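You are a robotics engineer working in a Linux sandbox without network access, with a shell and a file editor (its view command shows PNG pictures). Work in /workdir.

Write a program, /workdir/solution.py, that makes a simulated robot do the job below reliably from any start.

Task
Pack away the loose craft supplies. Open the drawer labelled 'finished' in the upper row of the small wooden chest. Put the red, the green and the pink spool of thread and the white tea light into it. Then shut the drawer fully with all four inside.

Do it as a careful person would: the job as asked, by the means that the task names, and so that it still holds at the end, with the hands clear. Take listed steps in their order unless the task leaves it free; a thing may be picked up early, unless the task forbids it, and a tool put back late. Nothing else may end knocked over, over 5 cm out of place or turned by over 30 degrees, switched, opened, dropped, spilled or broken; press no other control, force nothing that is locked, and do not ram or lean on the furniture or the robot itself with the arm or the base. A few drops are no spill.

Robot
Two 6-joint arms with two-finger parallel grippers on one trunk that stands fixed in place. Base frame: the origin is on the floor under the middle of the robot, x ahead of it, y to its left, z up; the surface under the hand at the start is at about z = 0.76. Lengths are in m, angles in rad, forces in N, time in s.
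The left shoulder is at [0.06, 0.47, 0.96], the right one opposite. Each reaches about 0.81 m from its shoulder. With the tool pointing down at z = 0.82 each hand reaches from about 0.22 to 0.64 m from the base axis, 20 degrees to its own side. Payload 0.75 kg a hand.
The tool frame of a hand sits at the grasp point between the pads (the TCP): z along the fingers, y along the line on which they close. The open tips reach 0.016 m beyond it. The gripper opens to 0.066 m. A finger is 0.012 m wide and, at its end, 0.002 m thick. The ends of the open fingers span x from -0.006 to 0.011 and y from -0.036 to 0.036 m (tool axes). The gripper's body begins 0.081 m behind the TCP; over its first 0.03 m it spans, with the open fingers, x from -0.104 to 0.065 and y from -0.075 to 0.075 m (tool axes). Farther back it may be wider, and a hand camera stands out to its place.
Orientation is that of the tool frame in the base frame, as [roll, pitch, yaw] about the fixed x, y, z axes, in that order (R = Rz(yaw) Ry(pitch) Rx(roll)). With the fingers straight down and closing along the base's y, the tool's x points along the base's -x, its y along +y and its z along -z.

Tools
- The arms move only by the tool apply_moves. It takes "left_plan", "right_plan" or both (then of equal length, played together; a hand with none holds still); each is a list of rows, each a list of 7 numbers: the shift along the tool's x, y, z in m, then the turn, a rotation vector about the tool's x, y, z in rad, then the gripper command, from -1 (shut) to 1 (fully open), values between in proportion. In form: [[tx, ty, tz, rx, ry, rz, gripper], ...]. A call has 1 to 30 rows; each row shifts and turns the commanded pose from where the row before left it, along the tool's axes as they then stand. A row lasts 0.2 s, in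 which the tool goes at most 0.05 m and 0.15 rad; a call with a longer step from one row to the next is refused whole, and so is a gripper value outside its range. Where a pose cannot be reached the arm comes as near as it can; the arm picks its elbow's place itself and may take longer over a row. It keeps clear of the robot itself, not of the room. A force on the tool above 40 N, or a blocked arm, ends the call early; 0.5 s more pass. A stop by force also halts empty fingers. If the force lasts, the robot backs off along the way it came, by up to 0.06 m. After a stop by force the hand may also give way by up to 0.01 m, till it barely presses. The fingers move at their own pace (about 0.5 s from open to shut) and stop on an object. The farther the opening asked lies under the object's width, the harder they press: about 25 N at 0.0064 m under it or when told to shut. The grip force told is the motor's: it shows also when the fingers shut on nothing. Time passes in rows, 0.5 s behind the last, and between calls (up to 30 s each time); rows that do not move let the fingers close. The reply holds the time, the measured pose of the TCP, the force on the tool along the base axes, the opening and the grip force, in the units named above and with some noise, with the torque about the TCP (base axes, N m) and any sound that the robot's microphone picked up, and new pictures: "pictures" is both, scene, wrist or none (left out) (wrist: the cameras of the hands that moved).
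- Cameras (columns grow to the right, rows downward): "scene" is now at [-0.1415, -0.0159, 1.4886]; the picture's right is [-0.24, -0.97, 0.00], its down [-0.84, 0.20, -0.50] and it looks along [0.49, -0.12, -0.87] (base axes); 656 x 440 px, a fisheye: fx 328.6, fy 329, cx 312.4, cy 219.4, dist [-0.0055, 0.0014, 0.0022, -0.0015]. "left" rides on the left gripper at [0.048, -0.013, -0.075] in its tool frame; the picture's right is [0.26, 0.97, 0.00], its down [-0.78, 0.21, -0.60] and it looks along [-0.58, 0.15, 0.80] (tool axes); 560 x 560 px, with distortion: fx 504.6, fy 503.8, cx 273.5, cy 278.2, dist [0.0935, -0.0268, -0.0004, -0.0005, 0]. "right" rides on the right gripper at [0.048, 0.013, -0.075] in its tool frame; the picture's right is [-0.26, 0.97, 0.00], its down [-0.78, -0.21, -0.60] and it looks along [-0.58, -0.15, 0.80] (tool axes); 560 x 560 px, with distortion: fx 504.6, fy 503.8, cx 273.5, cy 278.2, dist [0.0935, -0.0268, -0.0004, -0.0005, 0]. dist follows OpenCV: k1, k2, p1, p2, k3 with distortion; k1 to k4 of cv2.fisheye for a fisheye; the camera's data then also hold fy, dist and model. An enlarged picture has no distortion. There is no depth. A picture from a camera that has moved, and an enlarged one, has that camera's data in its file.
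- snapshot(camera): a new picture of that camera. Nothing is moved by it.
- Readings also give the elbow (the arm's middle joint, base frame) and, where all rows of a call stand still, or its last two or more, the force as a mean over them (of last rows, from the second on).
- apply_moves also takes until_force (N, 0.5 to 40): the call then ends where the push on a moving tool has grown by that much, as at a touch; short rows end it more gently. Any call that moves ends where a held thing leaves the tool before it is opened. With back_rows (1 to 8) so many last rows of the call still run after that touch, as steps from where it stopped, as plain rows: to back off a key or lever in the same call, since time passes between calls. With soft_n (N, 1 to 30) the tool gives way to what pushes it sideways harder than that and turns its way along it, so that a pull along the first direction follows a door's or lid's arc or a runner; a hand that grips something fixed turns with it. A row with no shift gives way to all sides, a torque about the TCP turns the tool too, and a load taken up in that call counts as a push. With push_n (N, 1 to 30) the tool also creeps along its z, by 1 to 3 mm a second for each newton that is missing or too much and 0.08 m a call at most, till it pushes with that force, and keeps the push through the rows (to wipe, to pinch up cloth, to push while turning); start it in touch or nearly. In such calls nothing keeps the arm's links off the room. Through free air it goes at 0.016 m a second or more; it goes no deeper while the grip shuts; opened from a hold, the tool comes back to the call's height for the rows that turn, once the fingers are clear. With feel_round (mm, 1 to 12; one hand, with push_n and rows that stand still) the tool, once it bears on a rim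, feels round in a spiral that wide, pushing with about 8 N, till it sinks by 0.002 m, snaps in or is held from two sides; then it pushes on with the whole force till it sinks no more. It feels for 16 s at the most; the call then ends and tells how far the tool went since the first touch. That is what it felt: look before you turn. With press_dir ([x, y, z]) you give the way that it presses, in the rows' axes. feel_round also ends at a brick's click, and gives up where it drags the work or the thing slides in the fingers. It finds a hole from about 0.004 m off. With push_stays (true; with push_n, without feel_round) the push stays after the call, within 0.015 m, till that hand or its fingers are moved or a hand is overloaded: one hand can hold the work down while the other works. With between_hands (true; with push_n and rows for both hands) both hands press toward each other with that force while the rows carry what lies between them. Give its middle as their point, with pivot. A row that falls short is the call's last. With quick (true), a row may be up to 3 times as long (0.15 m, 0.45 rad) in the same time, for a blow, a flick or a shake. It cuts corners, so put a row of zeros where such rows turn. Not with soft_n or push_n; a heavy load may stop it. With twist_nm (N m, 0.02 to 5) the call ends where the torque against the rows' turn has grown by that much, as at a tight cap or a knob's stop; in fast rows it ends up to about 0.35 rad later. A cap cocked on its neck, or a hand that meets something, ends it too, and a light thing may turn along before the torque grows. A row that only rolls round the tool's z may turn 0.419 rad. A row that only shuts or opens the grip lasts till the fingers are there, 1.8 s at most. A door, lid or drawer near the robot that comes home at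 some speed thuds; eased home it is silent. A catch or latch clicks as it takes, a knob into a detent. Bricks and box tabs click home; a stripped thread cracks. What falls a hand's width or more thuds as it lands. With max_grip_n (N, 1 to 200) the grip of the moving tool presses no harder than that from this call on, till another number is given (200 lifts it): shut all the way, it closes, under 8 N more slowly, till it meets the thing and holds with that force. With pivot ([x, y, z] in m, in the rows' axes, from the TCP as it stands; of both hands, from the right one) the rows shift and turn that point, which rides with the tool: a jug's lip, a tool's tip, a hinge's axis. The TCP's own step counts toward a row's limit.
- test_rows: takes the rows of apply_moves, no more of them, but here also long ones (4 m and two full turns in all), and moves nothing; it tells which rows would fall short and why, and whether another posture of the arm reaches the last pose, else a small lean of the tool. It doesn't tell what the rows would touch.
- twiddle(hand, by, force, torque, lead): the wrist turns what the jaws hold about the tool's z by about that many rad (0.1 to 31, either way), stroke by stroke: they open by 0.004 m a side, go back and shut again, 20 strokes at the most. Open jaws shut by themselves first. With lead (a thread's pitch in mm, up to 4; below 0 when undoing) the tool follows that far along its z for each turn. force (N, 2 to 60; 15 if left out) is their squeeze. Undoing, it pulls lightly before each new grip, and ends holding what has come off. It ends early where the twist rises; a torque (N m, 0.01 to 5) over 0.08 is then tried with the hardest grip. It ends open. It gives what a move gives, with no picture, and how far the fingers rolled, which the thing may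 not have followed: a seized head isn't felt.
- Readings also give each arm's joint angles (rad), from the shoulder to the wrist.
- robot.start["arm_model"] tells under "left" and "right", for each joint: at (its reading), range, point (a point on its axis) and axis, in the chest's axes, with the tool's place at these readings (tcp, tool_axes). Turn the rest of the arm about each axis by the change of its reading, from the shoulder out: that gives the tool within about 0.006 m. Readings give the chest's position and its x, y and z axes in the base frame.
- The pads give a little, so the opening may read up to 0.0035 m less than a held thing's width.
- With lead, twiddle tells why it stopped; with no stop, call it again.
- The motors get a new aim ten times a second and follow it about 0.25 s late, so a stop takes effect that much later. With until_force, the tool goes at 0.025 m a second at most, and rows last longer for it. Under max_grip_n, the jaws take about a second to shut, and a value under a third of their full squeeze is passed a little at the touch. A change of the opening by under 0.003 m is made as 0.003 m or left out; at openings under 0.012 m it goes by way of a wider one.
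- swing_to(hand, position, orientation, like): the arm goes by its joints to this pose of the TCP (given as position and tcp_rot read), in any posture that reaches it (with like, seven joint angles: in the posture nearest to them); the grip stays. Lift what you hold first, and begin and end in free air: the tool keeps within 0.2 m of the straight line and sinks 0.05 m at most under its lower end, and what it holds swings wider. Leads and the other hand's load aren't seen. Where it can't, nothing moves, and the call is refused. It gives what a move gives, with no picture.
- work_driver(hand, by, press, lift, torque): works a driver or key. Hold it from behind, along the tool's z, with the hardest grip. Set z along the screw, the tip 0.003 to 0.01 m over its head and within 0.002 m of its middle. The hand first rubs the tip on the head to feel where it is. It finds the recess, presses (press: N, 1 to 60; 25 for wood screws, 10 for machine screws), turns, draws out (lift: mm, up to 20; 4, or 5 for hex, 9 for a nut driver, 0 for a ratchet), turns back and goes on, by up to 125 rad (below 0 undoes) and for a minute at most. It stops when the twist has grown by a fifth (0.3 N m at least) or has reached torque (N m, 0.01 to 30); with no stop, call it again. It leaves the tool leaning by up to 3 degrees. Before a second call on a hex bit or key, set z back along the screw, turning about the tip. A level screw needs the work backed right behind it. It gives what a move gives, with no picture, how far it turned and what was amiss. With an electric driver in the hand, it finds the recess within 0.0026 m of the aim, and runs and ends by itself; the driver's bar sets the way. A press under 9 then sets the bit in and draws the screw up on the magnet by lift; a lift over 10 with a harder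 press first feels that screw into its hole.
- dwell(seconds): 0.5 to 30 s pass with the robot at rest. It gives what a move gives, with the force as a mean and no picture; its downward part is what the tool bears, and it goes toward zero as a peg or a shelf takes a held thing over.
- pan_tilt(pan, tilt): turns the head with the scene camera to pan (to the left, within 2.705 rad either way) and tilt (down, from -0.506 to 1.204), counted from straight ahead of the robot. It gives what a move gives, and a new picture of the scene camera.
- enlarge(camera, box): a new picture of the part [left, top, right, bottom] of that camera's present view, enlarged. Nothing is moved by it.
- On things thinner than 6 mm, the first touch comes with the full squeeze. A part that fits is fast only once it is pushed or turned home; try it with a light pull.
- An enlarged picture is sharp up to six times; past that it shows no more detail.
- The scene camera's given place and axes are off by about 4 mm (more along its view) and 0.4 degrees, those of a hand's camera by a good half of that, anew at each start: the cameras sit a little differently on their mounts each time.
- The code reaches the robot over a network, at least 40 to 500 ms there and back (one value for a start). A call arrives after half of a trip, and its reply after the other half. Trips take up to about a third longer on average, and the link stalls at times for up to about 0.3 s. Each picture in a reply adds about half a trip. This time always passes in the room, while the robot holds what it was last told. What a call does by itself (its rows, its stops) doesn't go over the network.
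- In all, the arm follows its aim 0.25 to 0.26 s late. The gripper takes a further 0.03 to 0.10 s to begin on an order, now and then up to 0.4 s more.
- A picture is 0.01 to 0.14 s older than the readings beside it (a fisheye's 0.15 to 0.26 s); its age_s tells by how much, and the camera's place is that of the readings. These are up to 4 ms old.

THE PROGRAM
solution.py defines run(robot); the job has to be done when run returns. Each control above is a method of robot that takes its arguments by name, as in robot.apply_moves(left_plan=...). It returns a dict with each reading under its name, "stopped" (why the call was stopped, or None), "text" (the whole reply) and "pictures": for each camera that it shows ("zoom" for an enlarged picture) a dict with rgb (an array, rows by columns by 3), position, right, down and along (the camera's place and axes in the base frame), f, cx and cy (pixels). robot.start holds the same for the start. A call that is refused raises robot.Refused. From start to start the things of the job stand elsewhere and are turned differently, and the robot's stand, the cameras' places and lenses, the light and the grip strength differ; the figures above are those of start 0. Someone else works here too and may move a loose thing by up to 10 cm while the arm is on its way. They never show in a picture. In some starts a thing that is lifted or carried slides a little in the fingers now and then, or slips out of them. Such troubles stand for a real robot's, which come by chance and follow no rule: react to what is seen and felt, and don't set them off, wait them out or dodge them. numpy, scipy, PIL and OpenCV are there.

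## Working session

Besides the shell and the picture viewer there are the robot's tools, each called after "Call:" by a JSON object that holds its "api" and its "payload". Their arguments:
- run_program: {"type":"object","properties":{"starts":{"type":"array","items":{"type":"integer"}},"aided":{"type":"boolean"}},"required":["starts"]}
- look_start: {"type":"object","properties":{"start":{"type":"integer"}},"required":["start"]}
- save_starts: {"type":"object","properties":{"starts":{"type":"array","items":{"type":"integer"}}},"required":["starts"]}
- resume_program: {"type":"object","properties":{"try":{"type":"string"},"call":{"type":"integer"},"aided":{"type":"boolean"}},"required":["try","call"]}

Start 0 reads:
time: 0.0
left_position: [0.2548, 0.1387, 1.1923]
left_tcp_rot: [3.132, -0.005, 3.14]
left_ft_force: [-0.5, -0.2, 0.5]
left_torque: [0.08, 0.02, -0.01]
left_opening: 0.0659
left_grip_force: 0.1
left_joint angles: [1.038, 0.243, 0.0, 0.785, 0.0, 2.124, 1.037]
left_elbow: [0.1261, 0.3579, 1.237]
right_position: [0.3007, -0.47, 1.1586]
right_tcp_rot: [3.14, -0.005, -3.138]
right_ft_force: [-1.1, -0.3, 0.3]
right_torque: [0.06, 0.01, 0.01]
right_opening: 0.0659
right_grip_force: 0.0
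right_joint angles: [0.0, -0.335, 0.0, 1.583, 0.002, 1.901, -0.003]
right_elbow: [0.0169, -0.4699, 1.2631]
chest position: [-0.0002, 0.0002, 0.9599]
chest axes: [[1.0, 0.0, 0.0], [0.0, 1.0, 0.0], [0.0, 0.0, 1.0]]
head pan, tilt: [-0.239, 1.045]
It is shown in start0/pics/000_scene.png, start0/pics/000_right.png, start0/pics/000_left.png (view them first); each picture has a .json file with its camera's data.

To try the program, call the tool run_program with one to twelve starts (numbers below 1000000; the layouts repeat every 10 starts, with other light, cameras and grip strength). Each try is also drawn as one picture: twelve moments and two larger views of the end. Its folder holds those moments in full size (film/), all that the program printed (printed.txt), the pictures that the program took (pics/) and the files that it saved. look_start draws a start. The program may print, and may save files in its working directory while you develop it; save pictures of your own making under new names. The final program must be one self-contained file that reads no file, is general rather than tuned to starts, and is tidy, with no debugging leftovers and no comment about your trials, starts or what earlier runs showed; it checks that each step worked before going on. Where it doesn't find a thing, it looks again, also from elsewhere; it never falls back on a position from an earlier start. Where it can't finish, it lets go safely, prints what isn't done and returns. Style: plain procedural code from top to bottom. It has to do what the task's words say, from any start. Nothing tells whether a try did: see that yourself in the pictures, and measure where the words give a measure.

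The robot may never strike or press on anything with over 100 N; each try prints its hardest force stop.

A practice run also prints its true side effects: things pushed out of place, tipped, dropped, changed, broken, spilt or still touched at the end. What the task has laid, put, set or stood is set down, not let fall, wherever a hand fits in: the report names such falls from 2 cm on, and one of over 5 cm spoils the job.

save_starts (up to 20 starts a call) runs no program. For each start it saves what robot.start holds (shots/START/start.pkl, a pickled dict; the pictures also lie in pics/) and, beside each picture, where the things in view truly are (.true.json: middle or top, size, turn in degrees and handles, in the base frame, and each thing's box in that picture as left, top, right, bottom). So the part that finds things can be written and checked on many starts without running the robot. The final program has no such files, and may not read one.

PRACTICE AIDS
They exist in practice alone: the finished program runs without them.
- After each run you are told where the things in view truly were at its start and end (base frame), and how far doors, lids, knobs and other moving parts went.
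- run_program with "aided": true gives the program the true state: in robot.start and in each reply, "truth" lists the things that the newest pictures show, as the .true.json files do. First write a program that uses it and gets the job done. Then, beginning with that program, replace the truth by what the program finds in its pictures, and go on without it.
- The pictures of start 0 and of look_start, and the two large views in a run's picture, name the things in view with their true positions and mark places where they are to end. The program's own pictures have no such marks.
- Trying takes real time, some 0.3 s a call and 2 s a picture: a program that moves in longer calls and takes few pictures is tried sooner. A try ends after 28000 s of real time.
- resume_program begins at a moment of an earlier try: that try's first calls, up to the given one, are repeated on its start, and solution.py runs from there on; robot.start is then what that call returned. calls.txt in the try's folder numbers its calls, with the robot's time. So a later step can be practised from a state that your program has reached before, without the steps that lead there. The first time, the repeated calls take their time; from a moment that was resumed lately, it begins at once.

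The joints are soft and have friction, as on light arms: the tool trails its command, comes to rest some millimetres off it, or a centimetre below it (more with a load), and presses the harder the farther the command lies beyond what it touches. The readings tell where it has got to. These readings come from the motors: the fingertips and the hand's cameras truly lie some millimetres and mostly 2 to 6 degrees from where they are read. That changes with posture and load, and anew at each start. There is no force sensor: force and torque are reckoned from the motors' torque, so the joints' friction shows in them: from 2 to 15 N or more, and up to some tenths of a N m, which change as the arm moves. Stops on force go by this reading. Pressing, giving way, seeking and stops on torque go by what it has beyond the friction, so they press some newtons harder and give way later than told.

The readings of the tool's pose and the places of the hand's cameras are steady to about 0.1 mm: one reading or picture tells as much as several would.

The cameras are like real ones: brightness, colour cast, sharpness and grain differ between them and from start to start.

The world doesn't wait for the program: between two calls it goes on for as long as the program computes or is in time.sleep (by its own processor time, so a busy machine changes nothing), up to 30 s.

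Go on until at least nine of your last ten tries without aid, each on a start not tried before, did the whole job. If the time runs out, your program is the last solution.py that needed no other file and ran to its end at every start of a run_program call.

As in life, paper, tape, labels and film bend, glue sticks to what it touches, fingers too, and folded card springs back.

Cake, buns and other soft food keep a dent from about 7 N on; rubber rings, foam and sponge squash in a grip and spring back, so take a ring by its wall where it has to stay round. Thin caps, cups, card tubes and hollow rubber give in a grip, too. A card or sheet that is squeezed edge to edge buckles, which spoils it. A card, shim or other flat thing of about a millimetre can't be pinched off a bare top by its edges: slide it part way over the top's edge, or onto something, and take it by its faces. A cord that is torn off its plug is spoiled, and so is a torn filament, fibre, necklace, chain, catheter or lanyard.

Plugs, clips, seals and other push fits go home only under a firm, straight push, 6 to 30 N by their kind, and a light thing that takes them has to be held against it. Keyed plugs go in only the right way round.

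```bash
cd /workdir; ls -laR . | head -50; cat start0/pics/*.json; nproc; free -g; python3 -V; pip list 2>/dev/null
```

```text
.:
total 16
drwxr-xr-x  4 agent agent 4096 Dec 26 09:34 .
drwxr-xr-x 22 root  root  4096 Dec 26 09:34 ..
drwxr-xr-x  2 agent agent 4096 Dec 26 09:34 pics
drwxr-xr-x  3 agent agent 4096 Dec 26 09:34 start0

./pics:
total 8
drwxr-xr-x 2 agent agent 4096 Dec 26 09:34 .
drwxr-xr-x 4 agent agent 4096 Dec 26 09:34 ..

./start0:
total 12
drwxr-xr-x 3 agent agent 4096 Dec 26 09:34 .
drwxr-xr-x 4 agent agent 4096 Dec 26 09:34 ..
drwxr-xr-x 2 agent agent 4096 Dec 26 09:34 pics

./start0/pics:
total 1244
drwxr-xr-x 2 agent agent   4096 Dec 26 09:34 .
drwxr-xr-x 3 agent agent   4096 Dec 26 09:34 ..
-rw-r--r-- 1 agent agent    276 Jan  1  1970 000_left.json
-rw-r--r-- 1 agent agent 382883 Jan  1  1970 000_left.png
-rw-r--r-- 1 agent agent    280 Jan  1  1970 000_right.json
-rw-r--r-- 1 agent agent 442503 Jan  1  1970 000_right.png
-rw-r--r-- 1 agent agent    277 Jan  1  1970 000_scene.json
-rw-r--r-- 1 agent agent 420238 Jan  1  1970 000_scene.png
{"position": [0.2075, 0.1249, 1.2676], "right": [-0.255, 0.9669, 0.0102], "down": [0.7786, 0.199, 0.5952], "along": [0.5734, 0.1598, -0.8035], "f": 504.6, "cx": 273.5, "cy": 278.2, "fy": 503.8, "dist": [0.0935, -0.0268, -0.0004, -0.0005, 0], "model": "radial", "age_s": 0.038}{"position": [0.2534, -0.4575, 1.2342], "right": [0.2525, 0.9676, 0.0008], "down": [0.7791, -0.2038, 0.5928], "along": [0.5737, -0.1491, -0.8054], "f": 504.6, "cx": 273.5, "cy": 278.2, "fy": 503.8, "dist": [0.0935, -0.0268, -0.0004, -0.0005, 0], "model": "radial", "age_s": 0.042}{"position": [-0.1415, -0.0159, 1.4886], "right": [-0.2365, -0.9716, 0.0], "down": [-0.8408, 0.2047, -0.5012], "along": [0.487, -0.1185, -0.8653], "f": 328.6, "cx": 312.4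, "cy": 219.4, "fy": 329.0, "dist": [-0.0055, 0.0014, 0.0022, -0.0015], "model": "fisheye", "age_s": 0.179}2
               total        used        free      shared  buff/cache   available
Mem:               3           0           3           0           0           3
Swap:              0           0           0
Python 3.13.15
```

View /workdir/start0/pics/000_scene.png

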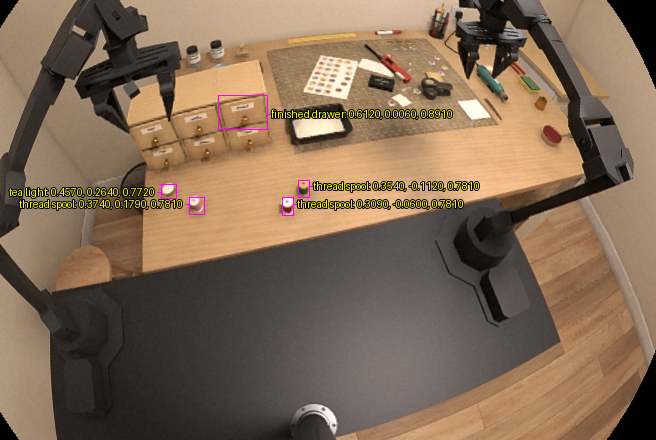

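View /workdir/start0/pics/000_right.png

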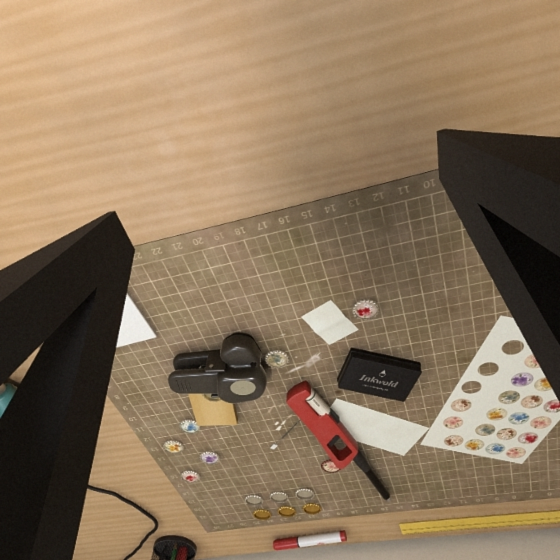

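View /workdir/start0/pics/000_left.png

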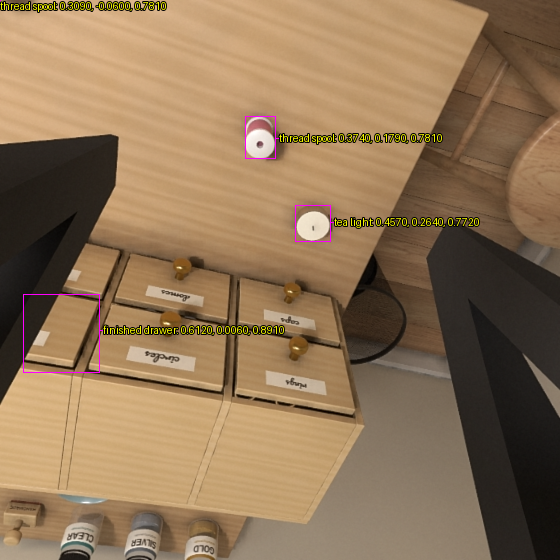

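Call:
{"api": "save_starts", "payload": {"starts": [0,1,2,3,4,5,6,7,8,9,10,11,12,13,14,15,16,17,18,19]}}

```text
shots/0: start.pkl, pics/000_scene.true.json, pics/000_right.true.json, pics/000_left.true.json
shots/1: start.pkl, pics/000_scene.true.json, pics/000_right.true.json, pics/000_left.true.json
shots/2: start.pkl, pics/000_scene.true.json, pics/000_right.true.json, pics/000_left.true.json
shots/3: start.pkl, pics/000_scene.true.json, pics/000_right.true.json, pics/000_left.true.json
shots/4: start.pkl, pics/000_scene.true.json, pics/000_right.true.json, pics/000_left.true.json
shots/5: start.pkl, pics/000_scene.true.json, pics/000_right.true.json, pics/000_left.true.json
shots/6: start.pkl, pics/000_scene.true.json, pics/000_right.true.json, pics/000_left.true.json
shots/7: start.pkl, pics/000_scene.true.json, pics/000_right.true.json, pics/000_left.true.json
shots/8: start.pkl, pics/000_scene.true.json, pics/000_right.true.json, pics/000_left.true.json
shots/9: start.pkl, pics/000_scene.true.json, pics/000_right.true.json, pics/000_left.true.json
shots/10: start.pkl, pics/000_scene.true.json, pics/000_right.true.json, pics/000_left.true.json
shots/11: start.pkl, pics/000_scene.true.json, pics/000_right.true.json, pics/000_left.true.json
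shots/12: start.pkl, pics/000_scene.true.json, pics/000_right.true.json, pics/000_left.true.json
shots/13: start.pkl, pics/000_scene.true.json, pics/000_right.true.json, pics/000_left.true.json
shots/14: start.pkl, pics/000_scene.true.json, pics/000_right.true.json, pics/000_left.true.json
shots/15: start.pkl, pics/000_scene.true.json, pics/000_right.true.json, pics/000_left.true.json
shots/16: start.pkl, pics/000_scene.true.json, pics/000_right.true.json, pics/000_left.true.json
shots/17: start.pkl, pics/000_scene.true.json, pics/000_right.true.json, pics/000_left.true.json
shots/18: start.pkl, pics/000_scene.true.json, pics/000_right.true.json, pics/000_left.true.json
shots/19: start.pkl, pics/000_scene.true.json, pics/000_right.true.json, pics/000_left.true.json
```

```bash
cd /workdir; cat shots/0/pics/000_scene.true.json; echo; cat shots/0/pics/000_left.true.json; echo; python3 -c "
import pickle, numpy as np
s=pickle.load(open('shots/0/start.pkl','rb'))
def show(d,ind=0):
    for k,v in d.items():
        if isinstance(v,dict): print(' '*ind,k); show(v,ind+2)
        elif isinstance(v,np.ndarray) and v.size>30: print(' '*ind,k,v.shape,v.dtype)
        else: print(' '*ind,k,repr(v))
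show(s)
"
```

```text
{"time_s": 0.0, "things": [{"name": "finished drawer", "centre": [0.612, 0.006, 0.891], "handles": [[0.531, 0.006, 0.894]], "moves": "slides", "axis": [-1.0, 0.0, 0.0], "now": 0.0005, "shut_open": [0.0, 0.12], "box": [218, 95, 267, 129]}, {"name": "thread spool", "centre": [0.309, -0.06, 0.781], "size": [0.028, 0.028, 0.043], "yaw": -96.0, "tilt": 0, "foot_top_z": [0.76, 0.803], "box": [282, 197, 293, 215]}, {"name": "thread spool", "centre": [0.354, -0.112, 0.781], "size": [0.028, 0.028, 0.043], "yaw": -109.0, "tilt": 0, "foot_top_z": [0.76, 0.803], "box": [298, 180, 309, 197]}, {"name": "thread spool", "centre": [0.374, 0.179, 0.781], "size": [0.028, 0.028, 0.043], "yaw": 6.0, "tilt": 0, "foot_top_z": [0.76, 0.803], "box": [189, 197, 204, 214]}, {"name": "tea light", "centre": [0.457, 0.264, 0.772], "size": [0.038, 0.038, 0.024], "yaw": -61.0, "tilt": 0, "foot_top_z": [0.76, 0.784], "box": [161, 184, 176, 198]}]}
{"time_s": 0.0, "things": [{"name": "finished drawer", "centre": [0.612, 0.006, 0.891], "handles": [[0.531, 0.006, 0.894]], "moves": "slides", "axis": [-1.0, 0.0, 0.0], "now": 0.0005, "shut_open": [0.0, 0.12], "box": [23, 294, 99, 372]}, {"name": "thread spool", "centre": [0.309, -0.06, 0.781], "size": [0.028, 0.028, 0.043], "yaw": -96.0, "tilt": 0, "foot_top_z": [0.76, 0.803], "box": [-21, -15, 15, -3]}, {"name": "thread spool", "centre": [0.354, -0.112, 0.781], "size": [0.028, 0.028, 0.043], "yaw": -109.0, "tilt": 0, "foot_top_z": [0.76, 0.803]}, {"name": "thread spool", "centre": [0.374, 0.179, 0.781], "size": [0.028, 0.028, 0.043], "yaw": 6.0, "tilt": 0, "foot_top_z": [0.76, 0.803], "box": [245, 116, 275, 158]}, {"name": "tea light", "centre": [0.457, 0.264, 0.772], "size": [0.038, 0.038, 0.024], "yaw": -61.0, "tilt": 0, "foot_top_z":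 [0.76, 0.784], "box": [295, 205, 330, 241]}]}
 stopped None
 text 'time: 0.0\nleft_position: [0.2548, 0.1387, 1.1923]\nleft_tcp_rot: [3.132, -0.005, 3.14]\nleft_ft_force: [-0.5, -0.2, 0.5]\nleft_torque: [0.08, 0.02, -0.01]\nleft_opening: 0.0659\nleft_grip_force: 0.1\nleft_joint angles: [1.038, 0.243, 0.0, 0.785, 0.0, 2.124, 1.037]\nleft_elbow: [0.1261, 0.3579, 1.237]\nright_position: [0.3007, -0.47, 1.1586]\nright_tcp_rot: [3.14, -0.005, -3.138]\nright_ft_force: [-1.1, -0.3, 0.3]\nright_torque: [0.06, 0.01, 0.01]\nright_opening: 0.0659\nright_grip_force: 0.0\nright_joint angles: [0.0, -0.335, 0.0, 1.583, 0.002, 1.901, -0.003]\nright_elbow: [0.0169, -0.4699, 1.2631]\nchest position: [-0.0002, 0.0002, 0.9599]\nchest axes: [[1.0, 0.0, 0.0], [0.0, 1.0, 0.0], [0.0, 0.0, 1.0]]\nhead pan, tilt: [-0.239, 1.045]'
 time 0.0
 left_position [0.2548, 0.1387, 1.1923]
 left_tcp_rot [3.132, -0.005, 3.14]
 left_ft_force [-0.5, -0.2, 0.5]
 left_torque [0.08, 0.02, -0.01]
 left_opening 0.0659
 left_grip_force 0.1
 left_joint angles [1.038, 0.243, 0.0, 0.785, 0.0, 2.124, 1.037]
 left_elbow [0.1261, 0.3579, 1.237]
 right_position [0.3007, -0.47, 1.1586]
 right_tcp_rot [3.14, -0.005, -3.138]
 right_ft_force [-1.1, -0.3, 0.3]
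 right_torque [0.06, 0.01, 0.01]
 right_opening 0.0659
 right_grip_force 0.0
 right_joint angles [0.0, -0.335, 0.0, 1.583, 0.002, 1.901, -0.003]
 right_elbow [0.0169, -0.4699, 1.2631]
 chest position [-0.0002, 0.0002, 0.9599]
 chest axes [[1.0, 0.0, 0.0], [0.0, 1.0, 0.0], [0.0, 0.0, 1.0]]
 head pan, tilt [-0.239, 1.045]
 pictures
   scene
     position array([-0.1415, -0.0159,  1.4886])
     right array([-0.2365, -0.9716,  0.    ])
     down array([-0.8408,  0.2047, -0.5012])
     along array([ 0.487 , -0.1185, -0.8653])
     f 328.6
     cx 312.4
     cy 219.4
     fy 329.0
     dist array([-0.0055,  0.0014,  0.0022, -0.0015])
     model 'fisheye'
     age_s 0.179
     rgb (440, 656, 3) uint8
   right
     position array([ 0.2534, -0.4575,  1.2342])
     right array([2.525e-01, 9.676e-01, 8.000e-04])
     down array([ 0.7791, -0.2038,  0.5928])
     along array([ 0.5737, -0.1491, -0.8054])
     f 504.6
     cx 273.5
     cy 278.2
     fy 503.8
     dist array([ 0.0935, -0.0268, -0.0004, -0.0005,  0.    ])
     model 'radial'
     age_s 0.042
     rgb (560, 560, 3) uint8
   left
     position array([0.2075, 0.1249, 1.2676])
     right array([-0.255 ,  0.9669,  0.0102])
     down array([0.7786, 0.199 , 0.5952])
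     along array([ 0.5734,  0.1598, -0.8035])
     f 504.6
     cx 273.5
     cy 278.2
     fy 503.8
     dist array([ 0.0935, -0.0268, -0.0004, -0.0005,  0.    ])
     model 'radial'
     age_s 0.038
     rgb (560, 560, 3) uint8
 arm_model
   left
     at [1.03917, 0.2419, 0.00017, 0.78522, 0.00035, 2.12494, 1.03673]
     range [[-3.05433, 3.05433], [-1.81514, 1.22173], [0.0, 0.0], [0.03491, 3.10669], [-3.05433, 3.05433], [-1.8326, 2.19911], [-3.05433, 3.05433]]
     point [[0.06, 0.47, -0.048], [0.06, 0.47, 0.0], [0.06, 0.47, 0.0], [0.1257, 0.3582, 0.277], [0.2125, 0.2107, 0.3804], [0.2559, 0.1369, 0.4322], [0.2553, 0.1378, 0.3274]]
     axis [[0.0, 0.0, -1.0], [0.862, 0.5069, 0.0], [0.0, 0.0, 0.0], [0.862, 0.5069, 0.0], [-0.4338, 0.7378, -0.5172], [0.8621, 0.5067, -0.0003], [0.0056, -0.0089, 0.9999]]
     slides [False, False, False, False, False, False, False]
     tcp [0.2548, 0.1387, 0.2324]
     tool_axes [[-1.0, 0.0018, 0.0048], [0.0018, 1.0, 0.0089], [-0.0048, 0.0089, -0.9999]]
   right
     at [-0.0007, -0.3358, 0.0, 1.58284, 0.00157, 1.90049, -0.00384]
     range [[-3.05433, 3.05433], [-1.81514, 1.22173], [0.0, 0.0], [0.03491, 3.10669], [-3.05433, 3.05433], [-1.8326, 2.19911], [-3.05433, 3.05433]]
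     point [[0.06, -0.47, -0.0481], [0.06, -0.47, 0.0], [0.06, -0.47, 0.0], [0.0174, -0.47, 0.3029], [0.207, -0.4701, 0.3665], [0.3018, -0.4702, 0.3983], [0.3012, -0.47, 0.2936]]
     axis [[0.0, 0.0, 1.0], [0.0006, 1.0, 0.0], [0.0, 0.0, 0.0], [0.0006, 1.0, 0.0], [0.948, -0.0006, 0.3181], [0.0001, 1.0, 0.0015], [-0.0058, 0.0015, -1.0]]
     slides [False, False, False, False, False, False, False]
     tcp [0.3007, -0.4699, 0.1986]
     tool_axes [[-1.0, -0.0029, 0.005], [-0.0029, 1.0, 0.0015], [-0.005, 0.0015, -1.0]]
```

```bash
cd /workdir; mkdir -p view; python3 -c "
import cv2, numpy as np
ims=[cv2.imread(f'shots/{i}/pics/000_scene.png') for i in range(10)]
print([i.shape for i in ims])
ims=[cv2.resize(i,(656,440)) for i in ims]
cv2.imwrite('view/a.png',np.vstack([np.hstack(ims[0:2]),np.hstack(ims[2:4]),np.hstack(ims[4:6])]))
cv2.imwrite('view/b.png',np.vstack([np.hstack(ims[6:8]),np.hstack(ims[8:10])]))
"
```

```text
[(440, 656, 3), (440, 656, 3), (440, 656, 3), (440, 656, 3), (440, 656, 3), (440, 656, 3), (440, 656, 3), (440, 656, 3), (440, 656, 3), (440, 656, 3)]
```

View /workdir/view/a.png

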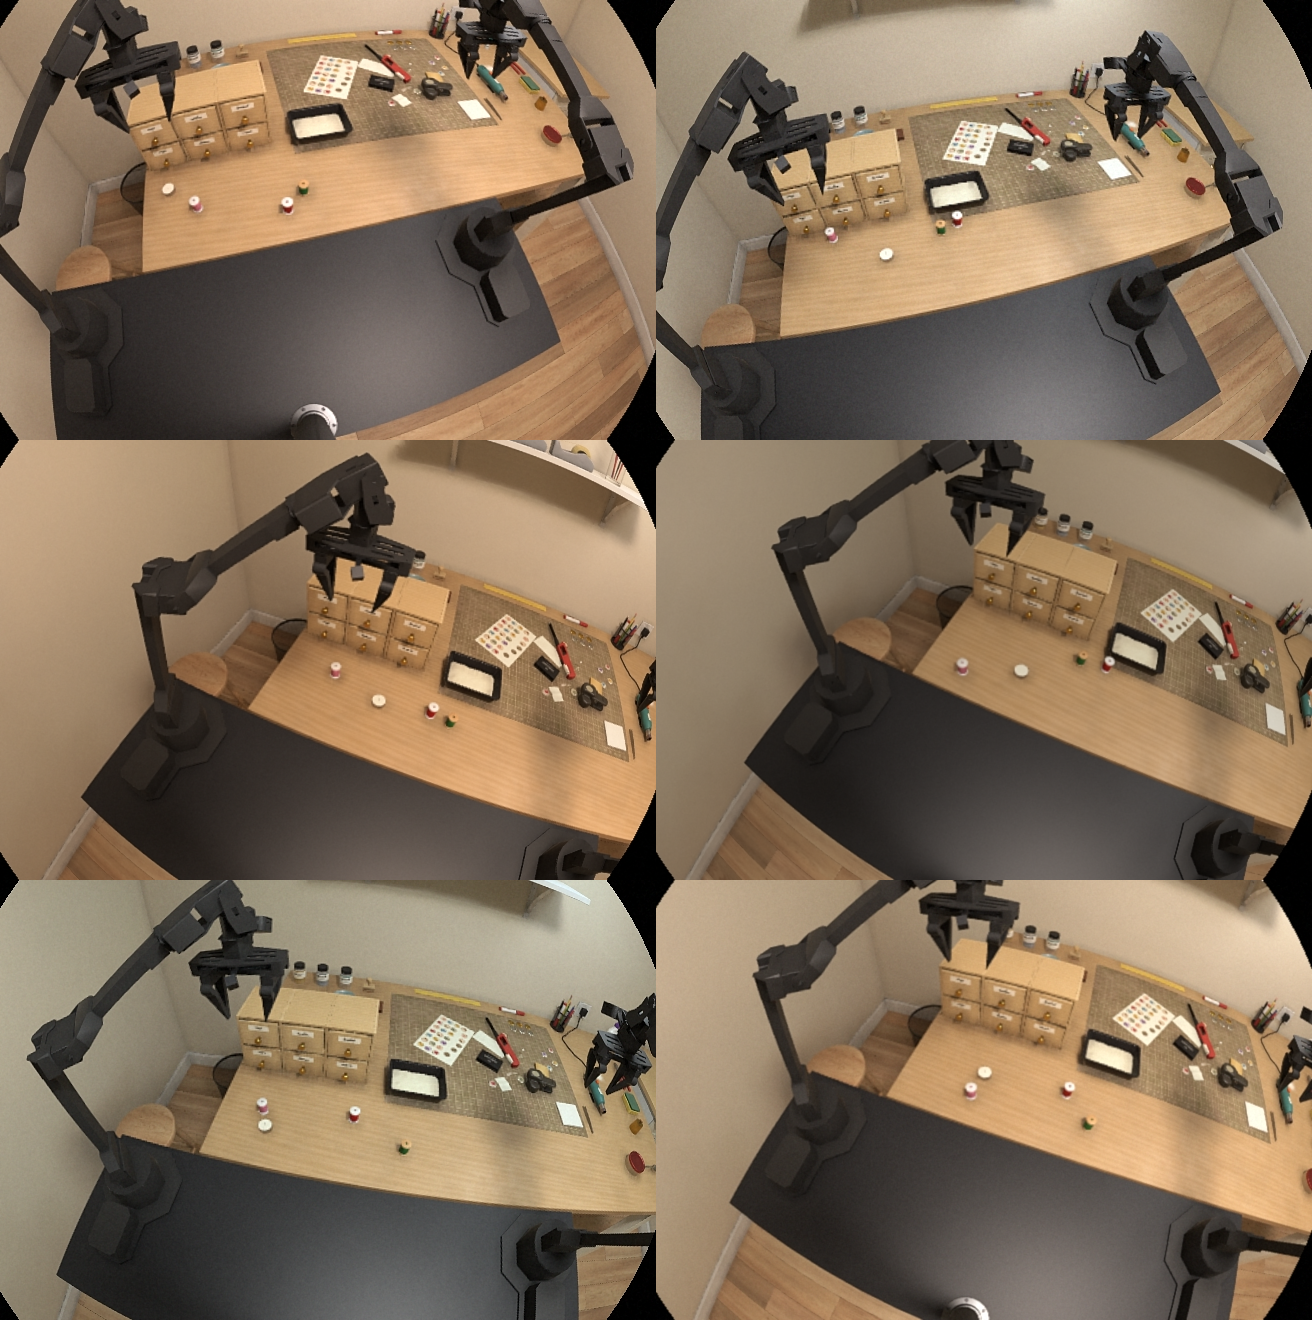

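View /workdir/view/b.png

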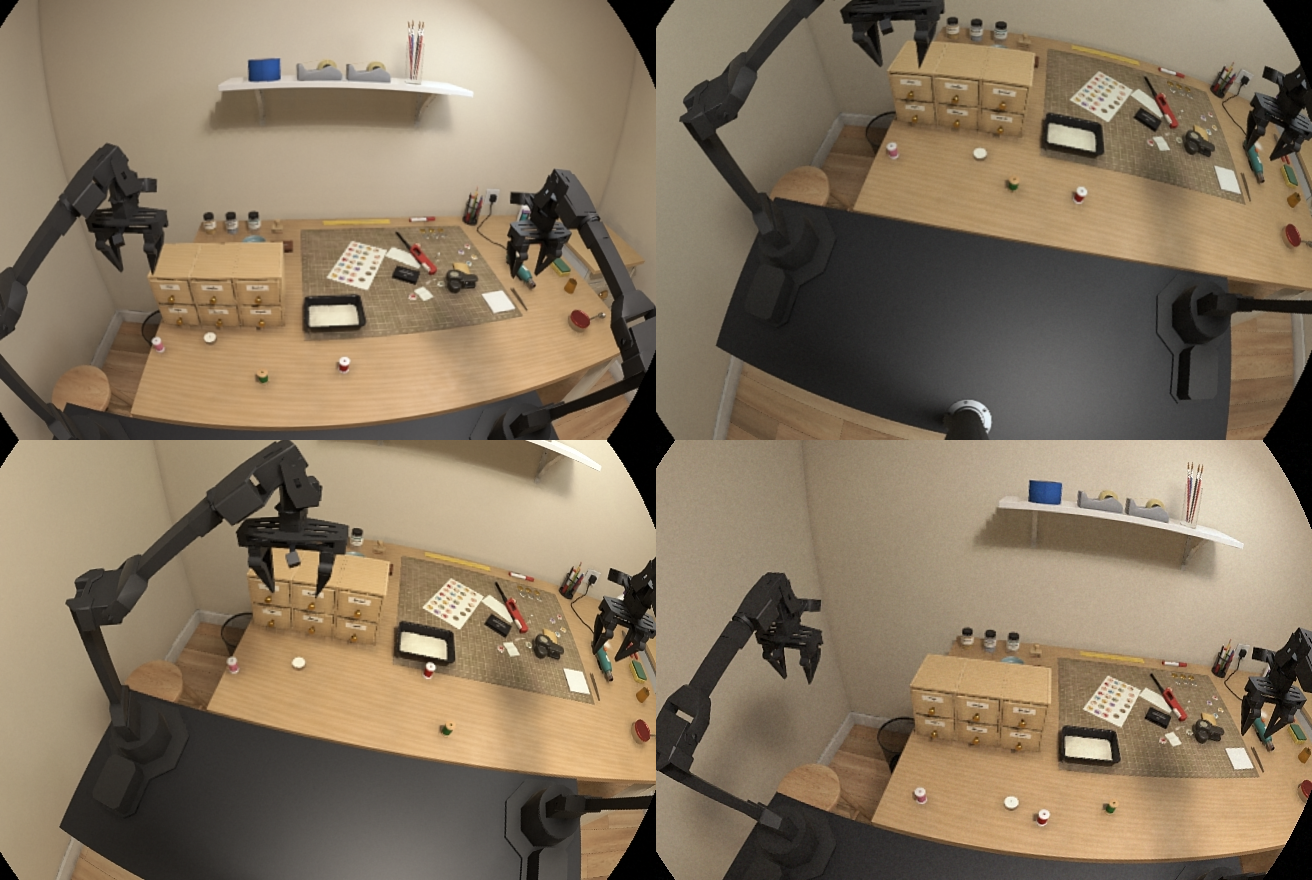

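```bash
cd /workdir; python3 -c "
import pickle, json, numpy as np
for i in range(20):
    s=pickle.load(open(f'shots/{i}/start.pkl','rb'))
    t=json.load(open(f'shots/{i}/pics/000_scene.true.json'))
    print(i,s['left_position'],s['right_position'],s['head pan, tilt'],s['chest position'],s['pictures']['scene']['position'])
    for th in t['things']:
        print('    ',th['name'],th['centre'],th.get('handles',''),th.get('axis',''),th.get('size',''),th.get('shut_open',''),th.get('now',''), th.get('foot_top_z',''))
"
```

```text
0 [0.2548, 0.1387, 1.1923] [0.3007, -0.47, 1.1586] [-0.239, 1.045] [-0.0002, 0.0002, 0.9599] [-0.1415 -0.0159  1.4886]
     finished drawer [0.612, 0.006, 0.891] [[0.531, 0.006, 0.894]] [-1.0, 0.0, 0.0]  [0.0, 0.12] 0.0005 
     thread spool [0.309, -0.06, 0.781]   [0.028, 0.028, 0.043]   [0.76, 0.803]
     thread spool [0.354, -0.112, 0.781]   [0.028, 0.028, 0.043]   [0.76, 0.803]
     thread spool [0.374, 0.179, 0.781]   [0.028, 0.028, 0.043]   [0.76, 0.803]
     tea light [0.457, 0.264, 0.772]   [0.038, 0.038, 0.024]   [0.76, 0.784]
1 [0.2511, 0.1448, 1.1925] [0.3007, -0.4701, 1.1583] [-0.255, 0.864] [0.0001, -0.0, 0.9602] [-0.1313 -0.0197  1.5018]
     finished drawer [0.612, 0.056, 0.891] [[0.531, 0.056, 0.894]] [-1.0, 0.0, 0.0]  [0.0, 0.12] 0.0005 
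     thread spool [0.472, -0.141, 0.781]   [0.028, 0.028, 0.043]   [0.76, 0.803]
     thread spool [0.453, -0.089, 0.781]   [0.028, 0.028, 0.043]   [0.76, 0.803]
     thread spool [0.507, 0.234, 0.781]   [0.028, 0.028, 0.043]   [0.76, 0.803]
     tea light [0.407, 0.075, 0.772]   [0.038, 0.038, 0.024]   [0.76, 0.784]
2 [0.2508, 0.1462, 1.1924] [0.3007, -0.4701, 1.1582] [0.443, 0.855] [-0.0001, 0.0001, 0.96] [-0.1359  0.0337  1.5025]
     finished drawer [0.612, 0.056, 0.891] [[0.531, 0.056, 0.894]] [-1.0, 0.0, 0.0]  [0.0, 0.12] 0.0005 
     thread spool [0.41, -0.063, 0.781]   [0.028, 0.028, 0.043]   [0.76, 0.803]
     thread spool [0.4, -0.123, 0.781]   [0.028, 0.028, 0.043]   [0.76, 0.803]
     thread spool [0.429, 0.23, 0.781]   [0.028, 0.028, 0.043]   [0.76, 0.803]
     tea light [0.389, 0.084, 0.772]   [0.038, 0.038, 0.024]   [0.76, 0.784]
3 [0.2838, 0.2126, 1.1928] [0.3006, -0.4698, 1.1583] [0.476, 0.944] [-0.0, -0.0002, 0.9602] [-0.1414  0.0338  1.4958]
     finished drawer [0.612, 0.056, 0.891] [[0.531, 0.056, 0.894]] [-1.0, 0.0, 0.0]  [0.0, 0.12] 0.0005 
     thread spool [0.479, -0.083, 0.781]   [0.028, 0.028, 0.043]   [0.76, 0.803]
     thread spool [0.464, -0.006, 0.781]   [0.028, 0.028, 0.043]   [0.76, 0.803]
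     thread spool [0.288, 0.278, 0.781]   [0.028, 0.028, 0.043]   [0.76, 0.803]
     tea light [0.355, 0.135, 0.772]   [0.038, 0.038, 0.024]   [0.76, 0.784]
     circles drawer [0.611, 0.184, 0.891] [[0.53, 0.184, 0.894]] [-1.0, 0.0, 0.0]  [0.0, 0.12] 0.001 
4 [0.2814, 0.2155, 1.1931] [0.3004, -0.4701, 1.1586] [0.208, 0.885] [0.0001, 0.0001, 0.9601] [-0.1316  0.0159  1.5002]
     finished drawer [0.612, 0.056, 0.891] [[0.531, 0.056, 0.894]] [-1.0, 0.0, 0.0]  [0.0, 0.12] 0.0005 
     thread spool [0.415, 0.012, 0.781]   [0.028, 0.028, 0.043]   [0.76, 0.803]
     thread spool [0.337, -0.133, 0.781]   [0.028, 0.028, 0.043]   [0.76, 0.803]
     thread spool [0.391, 0.265, 0.781]   [0.028, 0.028, 0.043]   [0.76, 0.803]
     tea light [0.337, 0.243, 0.772]   [0.038, 0.038, 0.024]   [0.76, 0.784]
5 [0.2991, 0.1896, 1.1924] [0.3005, -0.47, 1.1588] [0.368, 1.011] [0.0002, -0.0001, 0.96] [-0.1419  0.0251  1.491 ]
     finished drawer [0.612, 0.056, 0.891] [[0.531, 0.056, 0.894]] [-1.0, 0.0, 0.0]  [0.0, 0.12] 0.0005 
     thread spool [0.4, -0.056, 0.781]   [0.028, 0.028, 0.043]   [0.76, 0.803]
     thread spool [0.322, -0.132, 0.781]   [0.028, 0.028, 0.043]   [0.76, 0.803]
     thread spool [0.302, 0.185, 0.781]   [0.028, 0.028, 0.043]   [0.76, 0.803]
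     tea light [0.379, 0.174, 0.772]   [0.038, 0.038, 0.024]   [0.76, 0.784]
     circles drawer [0.611, 0.184, 0.891] [[0.53, 0.184, 0.894]] [-1.0, 0.0, 0.0]  [0.0, 0.12] 0.001 
6 [0.3117, 0.2796, 1.1932] [0.3005, -0.4704, 1.1584] [-0.052, 0.525] [-0.0001, 0.0, 0.9599] [-0.1156 -0.0048  1.5308]
     finished drawer [0.612, 0.106, 0.891] [[0.531, 0.106, 0.894]] [-1.0, 0.0, 0.0]  [0.0, 0.12] 0.0005 
     thread spool [0.387, -0.121, 0.781]   [0.028, 0.028, 0.043]   [0.76, 0.803]
     thread spool [0.358, 0.094, 0.781]   [0.028, 0.028, 0.043]   [0.76, 0.803]
     thread spool [0.449, 0.416, 0.781]   [0.028, 0.028, 0.043]   [0.76, 0.803]
     tea light [0.496, 0.262, 0.772]   [0.038, 0.038, 0.024]   [0.76, 0.784]
     circles drawer [0.611, 0.234, 0.891] [[0.53, 0.234, 0.894]] [-1.0, 0.0, 0.0]  [0.0, 0.12] 0.001 
     rings drawer [0.61, 0.362, 0.891] [[0.529, 0.362, 0.894]] [-1.0, 0.0, 0.0]  [0.0, 0.12] 0.0014 
7 [0.2866, 0.2092, 1.193] [0.3003, -0.4702, 1.1583] [0.202, 1.068] [0.0, 0.0, 0.9599] [-0.1425  0.0132  1.4871]
     finished drawer [0.612, 0.056, 0.891] [[0.531, 0.056, 0.894]] [-1.0, 0.0, 0.0]  [0.0, 0.12] 0.0005 
     thread spool [0.368, -0.184, 0.781]   [0.028, 0.028, 0.043]   [0.76, 0.803]
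     thread spool [0.366, -0.005, 0.781]   [0.028, 0.028, 0.043]   [0.76, 0.803]
     thread spool [0.415, 0.344, 0.781]   [0.028, 0.028, 0.043]   [0.76, 0.803]
     tea light [0.457, 0.1, 0.772]   [0.038, 0.038, 0.024]   [0.76, 0.784]
     circles drawer [0.611, 0.184, 0.891] [[0.53, 0.184, 0.894]] [-1.0, 0.0, 0.0]  [0.0, 0.12] 0.001 
8 [0.2516, 0.146, 1.1917] [0.3004, -0.4704, 1.1581] [0.239, 0.885] [0.0001, -0.0, 0.9601] [-0.1321  0.0183  1.5002]
     finished drawer [0.612, 0.056, 0.891] [[0.531, 0.056, 0.894]] [-1.0, 0.0, 0.0]  [0.0, 0.12] 0.0005 
     thread spool [0.479, -0.176, 0.781]   [0.028, 0.028, 0.043]   [0.76, 0.803]
     thread spool [0.3, -0.235, 0.781]   [0.028, 0.028, 0.043]   [0.76, 0.803]
     thread spool [0.364, 0.372, 0.781]   [0.028, 0.028, 0.043]   [0.76, 0.803]
     tea light [0.425, 0.195, 0.772]   [0.038, 0.038, 0.024]   [0.76, 0.784]
9 [0.3005, 0.47, 1.1576] [0.3003, -0.4705, 1.158] [0.211, 0.581] [-0.0001, -0.0001, 0.96] [-0.1191  0.0189  1.5257]
     finished drawer [0.612, 0.006, 0.891] [[0.531, 0.006, 0.894]] [-1.0, 0.0, 0.0]  [0.0, 0.12] 0.0005 
     thread spool [0.315, -0.08, 0.781]   [0.028, 0.028, 0.043]   [0.76, 0.803]
     thread spool [0.366, -0.266, 0.781]   [0.028, 0.028, 0.043]   [0.76, 0.803]
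     thread spool [0.322, 0.24, 0.781]   [0.028, 0.028, 0.043]   [0.76, 0.803]
     tea light [0.356, 0.005, 0.772]   [0.038, 0.038, 0.024]   [0.76, 0.784]
10 [0.2634, 0.1219, 1.192] [0.3006, -0.4698, 1.1586] [-0.368, 1.157] [-0.0001, 0.0004, 0.9598] [-0.1514 -0.0215  1.4815]
     finished drawer [0.612, 0.006, 0.891] [[0.531, 0.006, 0.894]] [-1.0, 0.0, 0.0]  [0.0, 0.12] 0.0005 
     thread spool [0.309, -0.06, 0.781]   [0.028, 0.028, 0.043]   [0.76, 0.803]
     thread spool [0.354, -0.112, 0.781]   [0.028, 0.028, 0.043]   [0.76, 0.803]
     thread spool [0.374, 0.179, 0.781]   [0.028, 0.028, 0.043]   [0.76, 0.803]
     tea light [0.457, 0.264, 0.772]   [0.038, 0.038, 0.024]   [0.76, 0.784]
11 [0.2619, 0.1245, 1.1921] [0.3006, -0.4701, 1.1585] [-0.447, 1.023] [0.0001, 0.0, 0.96] [-0.1448 -0.0298  1.4902]
     finished drawer [0.612, 0.056, 0.891] [[0.531, 0.056, 0.894]] [-1.0, 0.0, 0.0]  [0.0, 0.12] 0.0005 
     thread spool [0.472, -0.141, 0.781]   [0.028, 0.028, 0.043]   [0.76, 0.803]
     thread spool [0.453, -0.089, 0.781]   [0.028, 0.028, 0.043]   [0.76, 0.803]
     thread spool [0.507, 0.234, 0.781]   [0.028, 0.028, 0.043]   [0.76, 0.803]
     tea light [0.407, 0.075, 0.772]   [0.038, 0.038, 0.024]   [0.76, 0.784]
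12 [0.2553, 0.1379, 1.1918] [0.3002, -0.4698, 1.1585] [0.456, 0.796] [0.0, 0.0001, 0.9598] [-0.1335  0.0359  1.5073]
     finished drawer [0.612, 0.056, 0.891] [[0.531, 0.056, 0.894]] [-1.0, 0.0, 0.0]  [0.0, 0.12] 0.0005 
     thread spool [0.41, -0.063, 0.781]   [0.028, 0.028, 0.043]   [0.76, 0.803]
     thread spool [0.4, -0.123, 0.781]   [0.028, 0.028, 0.043]   [0.76, 0.803]
     thread spool [0.429, 0.23, 0.781]   [0.028, 0.028, 0.043]   [0.76, 0.803]
     tea light [0.389, 0.084, 0.772]   [0.038, 0.038, 0.024]   [0.76, 0.784]
13 [0.2579, 0.1335, 1.1921] [0.3005, -0.4697, 1.1581] [0.581, 0.836] [-0.0, 0.0, 0.9601] [-0.1403  0.0438  1.5042]
     finished drawer [0.612, 0.056, 0.891] [[0.531, 0.056, 0.894]] [-1.0, 0.0, 0.0]  [0.0, 0.12] 0.0005 
     thread spool [0.479, -0.083, 0.781]   [0.028, 0.028, 0.043]   [0.76, 0.803]
     thread spool [0.464, -0.006, 0.781]   [0.028, 0.028, 0.043]   [0.76, 0.803]
     thread spool [0.288, 0.278, 0.781]   [0.028, 0.028, 0.043]   [0.76, 0.803]
     tea light [0.355, 0.135, 0.772]   [0.038, 0.038, 0.024]   [0.76, 0.784]
14 [0.2779, 0.2203, 1.1931] [0.3002, -0.4702, 1.1582] [-0.009, 0.661] [-0.0001, 0.0, 0.9601] [-1.1960e-01 -8.0000e-04  1.5186e+00]
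     finished drawer [0.612, 0.056, 0.891] [[0.531, 0.056, 0.894]] [-1.0, 0.0, 0.0]  [0.0, 0.12] 0.0005 
     thread spool [0.415, 0.012, 0.781]   [0.028, 0.028, 0.043]   [0.76, 0.803]
     thread spool [0.337, -0.133, 0.781]   [0.028, 0.028, 0.043]   [0.76, 0.803]
     thread spool [0.391, 0.265, 0.781]   [0.028, 0.028, 0.043]   [0.76, 0.803]
     tea light [0.337, 0.243, 0.772]   [0.038, 0.038, 0.024]   [0.76, 0.784]
15 [0.2919, 0.2007, 1.2127] [0.3004, -0.4699, 1.1586] [-0.358, 0.571] [-0.0001, -0.0, 0.96] [-0.1224 -0.0315  1.5268]
     finished drawer [0.612, 0.056, 0.891] [[0.531, 0.056, 0.894]] [-1.0, 0.0, 0.0]  [0.0, 0.12] 0.0005 
     thread spool [0.4, -0.056, 0.781]   [0.028, 0.028, 0.043]   [0.76, 0.803]
     thread spool [0.322, -0.132, 0.781]   [0.028, 0.028, 0.043]   [0.76, 0.803]
     thread spool [0.302, 0.185, 0.781]   [0.028, 0.028, 0.043]   [0.76, 0.803]
     tea light [0.379, 0.174, 0.772]   [0.038, 0.038, 0.024]   [0.76, 0.784]
16 [0.2676, 0.2321, 1.1932] [0.3007, -0.4705, 1.1584] [0.459, 0.557] [0.0, -0.0, 0.96] [-0.1257  0.0402  1.528 ]
     finished drawer [0.612, 0.106, 0.891] [[0.531, 0.106, 0.894]] [-1.0, 0.0, 0.0]  [0.0, 0.12] 0.0005 
     thread spool [0.387, -0.121, 0.781]   [0.028, 0.028, 0.043]   [0.76, 0.803]
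     thread spool [0.358, 0.094, 0.781]   [0.028, 0.028, 0.043]   [0.76, 0.803]
     thread spool [0.449, 0.416, 0.781]   [0.028, 0.028, 0.043]   [0.76, 0.803]
     tea light [0.496, 0.262, 0.772]   [0.038, 0.038, 0.024]   [0.76, 0.784]
17 [0.2507, 0.147, 1.1928] [0.3002, -0.4701, 1.1586] [-0.154, 0.726] [0.0001, -0.0002, 0.9599] [-0.1232 -0.0129  1.5132]
     finished drawer [0.612, 0.056, 0.891] [[0.531, 0.056, 0.894]] [-1.0, 0.0, 0.0]  [0.0, 0.12] 0.0005 
     thread spool [0.368, -0.184, 0.781]   [0.028, 0.028, 0.043]   [0.76, 0.803]
     thread spool [0.366, -0.005, 0.781]   [0.028, 0.028, 0.043]   [0.76, 0.803]
     thread spool [0.415, 0.344, 0.781]   [0.028, 0.028, 0.043]   [0.76, 0.803]
     tea light [0.457, 0.1, 0.772]   [0.038, 0.038, 0.024]   [0.76, 0.784]
18 [0.2561, 0.1371, 1.1918] [0.3002, -0.4702, 1.1583] [0.194, 0.909] [0.0, 0.0001, 0.9601] [-0.1327  0.0146  1.4983]
     finished drawer [0.612, 0.056, 0.891] [[0.531, 0.056, 0.894]] [-1.0, 0.0, 0.0]  [0.0, 0.12] 0.0005 
     thread spool [0.479, -0.176, 0.781]   [0.028, 0.028, 0.043]   [0.76, 0.803]
     thread spool [0.3, -0.235, 0.781]   [0.028, 0.028, 0.043]   [0.76, 0.803]
     thread spool [0.364, 0.372, 0.781]   [0.028, 0.028, 0.043]   [0.76, 0.803]
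     tea light [0.425, 0.195, 0.772]   [0.038, 0.038, 0.024]   [0.76, 0.784]
19 [0.3004, 0.4698, 1.158] [0.3001, -0.4705, 1.1583] [-0.347, 1.03] [0.0, 0.0001, 0.9599] [-0.1426 -0.0233  1.4897]
     finished drawer [0.612, 0.006, 0.891] [[0.531, 0.006, 0.894]] [-1.0, 0.0, 0.0]  [0.0, 0.12] 0.0005 
     thread spool [0.315, -0.08, 0.781]   [0.028, 0.028, 0.043]   [0.76, 0.803]
     thread spool [0.366, -0.266, 0.781]   [0.028, 0.028, 0.043]   [0.76, 0.803]
     thread spool [0.322, 0.24, 0.781]   [0.028, 0.028, 0.043]   [0.76, 0.803]
     tea light [0.356, 0.005, 0.772]   [0.038, 0.038, 0.024]   [0.76, 0.784]
```

```bash
mkdir -p /workdir/dev; cd /workdir; cat > dev/base.py <<'EOF'
import pickle, time
import numpy as np, cv2
from scipy.spatial.transform import Rotation as Rot
np.set_printoptions(precision=4, suppress=True, linewidth=200)
LOG=[]
def rpy(a): return Rot.from_euler('xyz',a).as_matrix()
def tool(yaw,tilt,roll=0.0):
    # yaw: heading of the lean, tilt: lean of fingers outward from straight down, roll about tool z
    return Rot.from_euler('z',yaw).as_matrix()@Rot.from_euler('y',-tilt).as_matrix()@np.diag([-1.,1,-1])@Rot.from_euler('z',roll).as_matrix()
class Arm:
    def __init__(s,robot,h):
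        s.r=robot; s.h=h; st=robot.start
        s.p=np.array(st[h+'_position']); s.R=rpy(st[h+'_tcp_rot']); s.g=1.0; s.last=st
    def rows(s,p,R,step=0.04,ang=0.12,g=None):
        p=np.array(p,float)
        rv=Rot.from_matrix(s.R.T@R).as_rotvec()
        n=max(1,int(np.ceil(max(np.linalg.norm(p-s.p)/step,np.linalg.norm(rv)/ang))))
        out=[];Rc=s.R.copy();d=(p-s.p)/n
        for i in range(n):
            out.append([*(Rc.T@d),*(rv/n),s.g if g is None else g]); Rc=Rc@Rot.from_rotvec(rv/n).as_matrix()
        return [[float(x) for x in r] for r in out]
    def go(s,p,R=None,g=None,step=0.04,ang=0.12,hold=0,tag='',**kw):
        if R is None: R=s.R
        if g is not None: s.g=g
        rows=s.rows(p,R,step,ang)+[[0,0,0,0,0,0,s.g]]*hold
        while rows:
            k=dict(kw)
            if len(rows)>30: k.pop('pictures',None)
            o=s.r.apply_moves(**{s.h+'_plan':rows[:30]},**k); rows=rows[30:]
        s.p=np.array(p,float); s.R=R; s.last=o
        s.rep(o,tag)
        return o
    def rep(s,o,tag):
        h=s.h
        e=np.array(o[h+'_position'])-s.p
        er=np.degrees(Rot.from_matrix(rpy(o[h+'_tcp_rot'])@s.R.T).as_rotvec())
        print(f"{tag:12s} t={o['time']:.1f} cmd={s.p} err_mm={np.round(e*1000,1)} rot={np.round(er,1)} F={o[h+'_ft_force']} op={o[h+'_opening']} gf={o[h+'_grip_force']} stop={o['stopped']}")
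        LOG.append((tag,h,s.p.copy(),s.R.copy(),o))
def keep(tag,o): LOG.append((tag,None,None,None,o)); return o
def dump(): pickle.dump(LOG,open('log.pkl','wb'))
def project(c,P):
    d=np.atleast_2d(P)-c['position']; x=d@c['right'];y=d@c['down'];z=d@c['along']
    m=c.get('model'); k=c.get('dist')
    if m=='fisheye':
        r=np.hypot(x,y); th=np.arctan2(r,z); td=th*(1+k[0]*th**2+k[1]*th**4+k[2]*th**6+k[3]*th**8); u=x/r*td; v=y/r*td
    else:
        u=x/z;v=y/z
        if k is not None:
            r2=u*u+v*v; f=1+k[0]*r2+k[1]*r2*r2+k[4]*r2**3
            u,v=u*f+2*k[2]*u*v+k[3]*(r2+2*u*u),v*f+k[2]*(r2+2*v*v)+2*k[3]*u*v
    return np.stack([c['cx']+c['f']*u,c['cy']+c.get('fy',c['f'])*v],-1)
def zoom_at(robot,cam,c,P,half,tag=''):
    u,v=project(c,P)[0]
    return keep(tag,robot.enlarge(camera=cam,box=[int(u-half),int(v-half),int(u+half),int(v+half)]))
EOF
cat > dev/e1.py <<'EOF'
def run(robot):
    try: main(robot)
    finally: dump()
def main(robot):
    keep('start',robot.start)
    print(robot.start['truth'])
    L=Arm(robot,'left'); Rr=Arm(robot,'right')
    for i in range(3): L.go(L.p,tag='still')
    L.go([0.3,0.42,1.12],tool(-0.2,0),tag='park')
    o=keep('pan',robot.pan_tilt(pan=0.1,tilt=0.85)); print(o['text'])
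    c=o['pictures']['scene']
    z=zoom_at(robot,'scene',c,[0.55,0.134,0.87],90,'chest'); print(z['text']); print({k:(v if k!='rgb' else v.shape) for k,v in z['pictures']['zoom'].items()})
    zoom_at(robot,'scene',c,[0.55,0.006,0.89],30,'drawer')
    zoom_at(robot,'scene',c,[0.33,-0.08,0.78],30,'spools')
    zoom_at(robot,'scene',c,[0.41,0.22,0.78],30,'spools')
    o=L.go([0.40,0.10,0.98],tool(-0.6,0.6),tag='view',pictures='both',hold=2); print(o['text'])
    for i in range(2): L.go(L.p,tag='still')
    o=L.go([0.44,0.03,0.94],tool(-0.3,0.7),tag='view',pictures='both',hold=2)
    o=L.go([0.46,0.006,0.93],tool(0,0.7),tag='view',pictures='both',hold=2)
    c=o['pictures']['scene']
    zoom_at(robot,'scene',c,[0.44,0.02,0.97],70,'hand')
    print(robot.test_rows(left_plan=[[0,0,0.3,0,0,0,1]])['text'])
    L.go([0.3,0.3,1.0],tool(-0.4,0),tag='park',pictures='both')
EOF
cat dev/base.py dev/e1.py > solution.py
```

```text
(no output)
```

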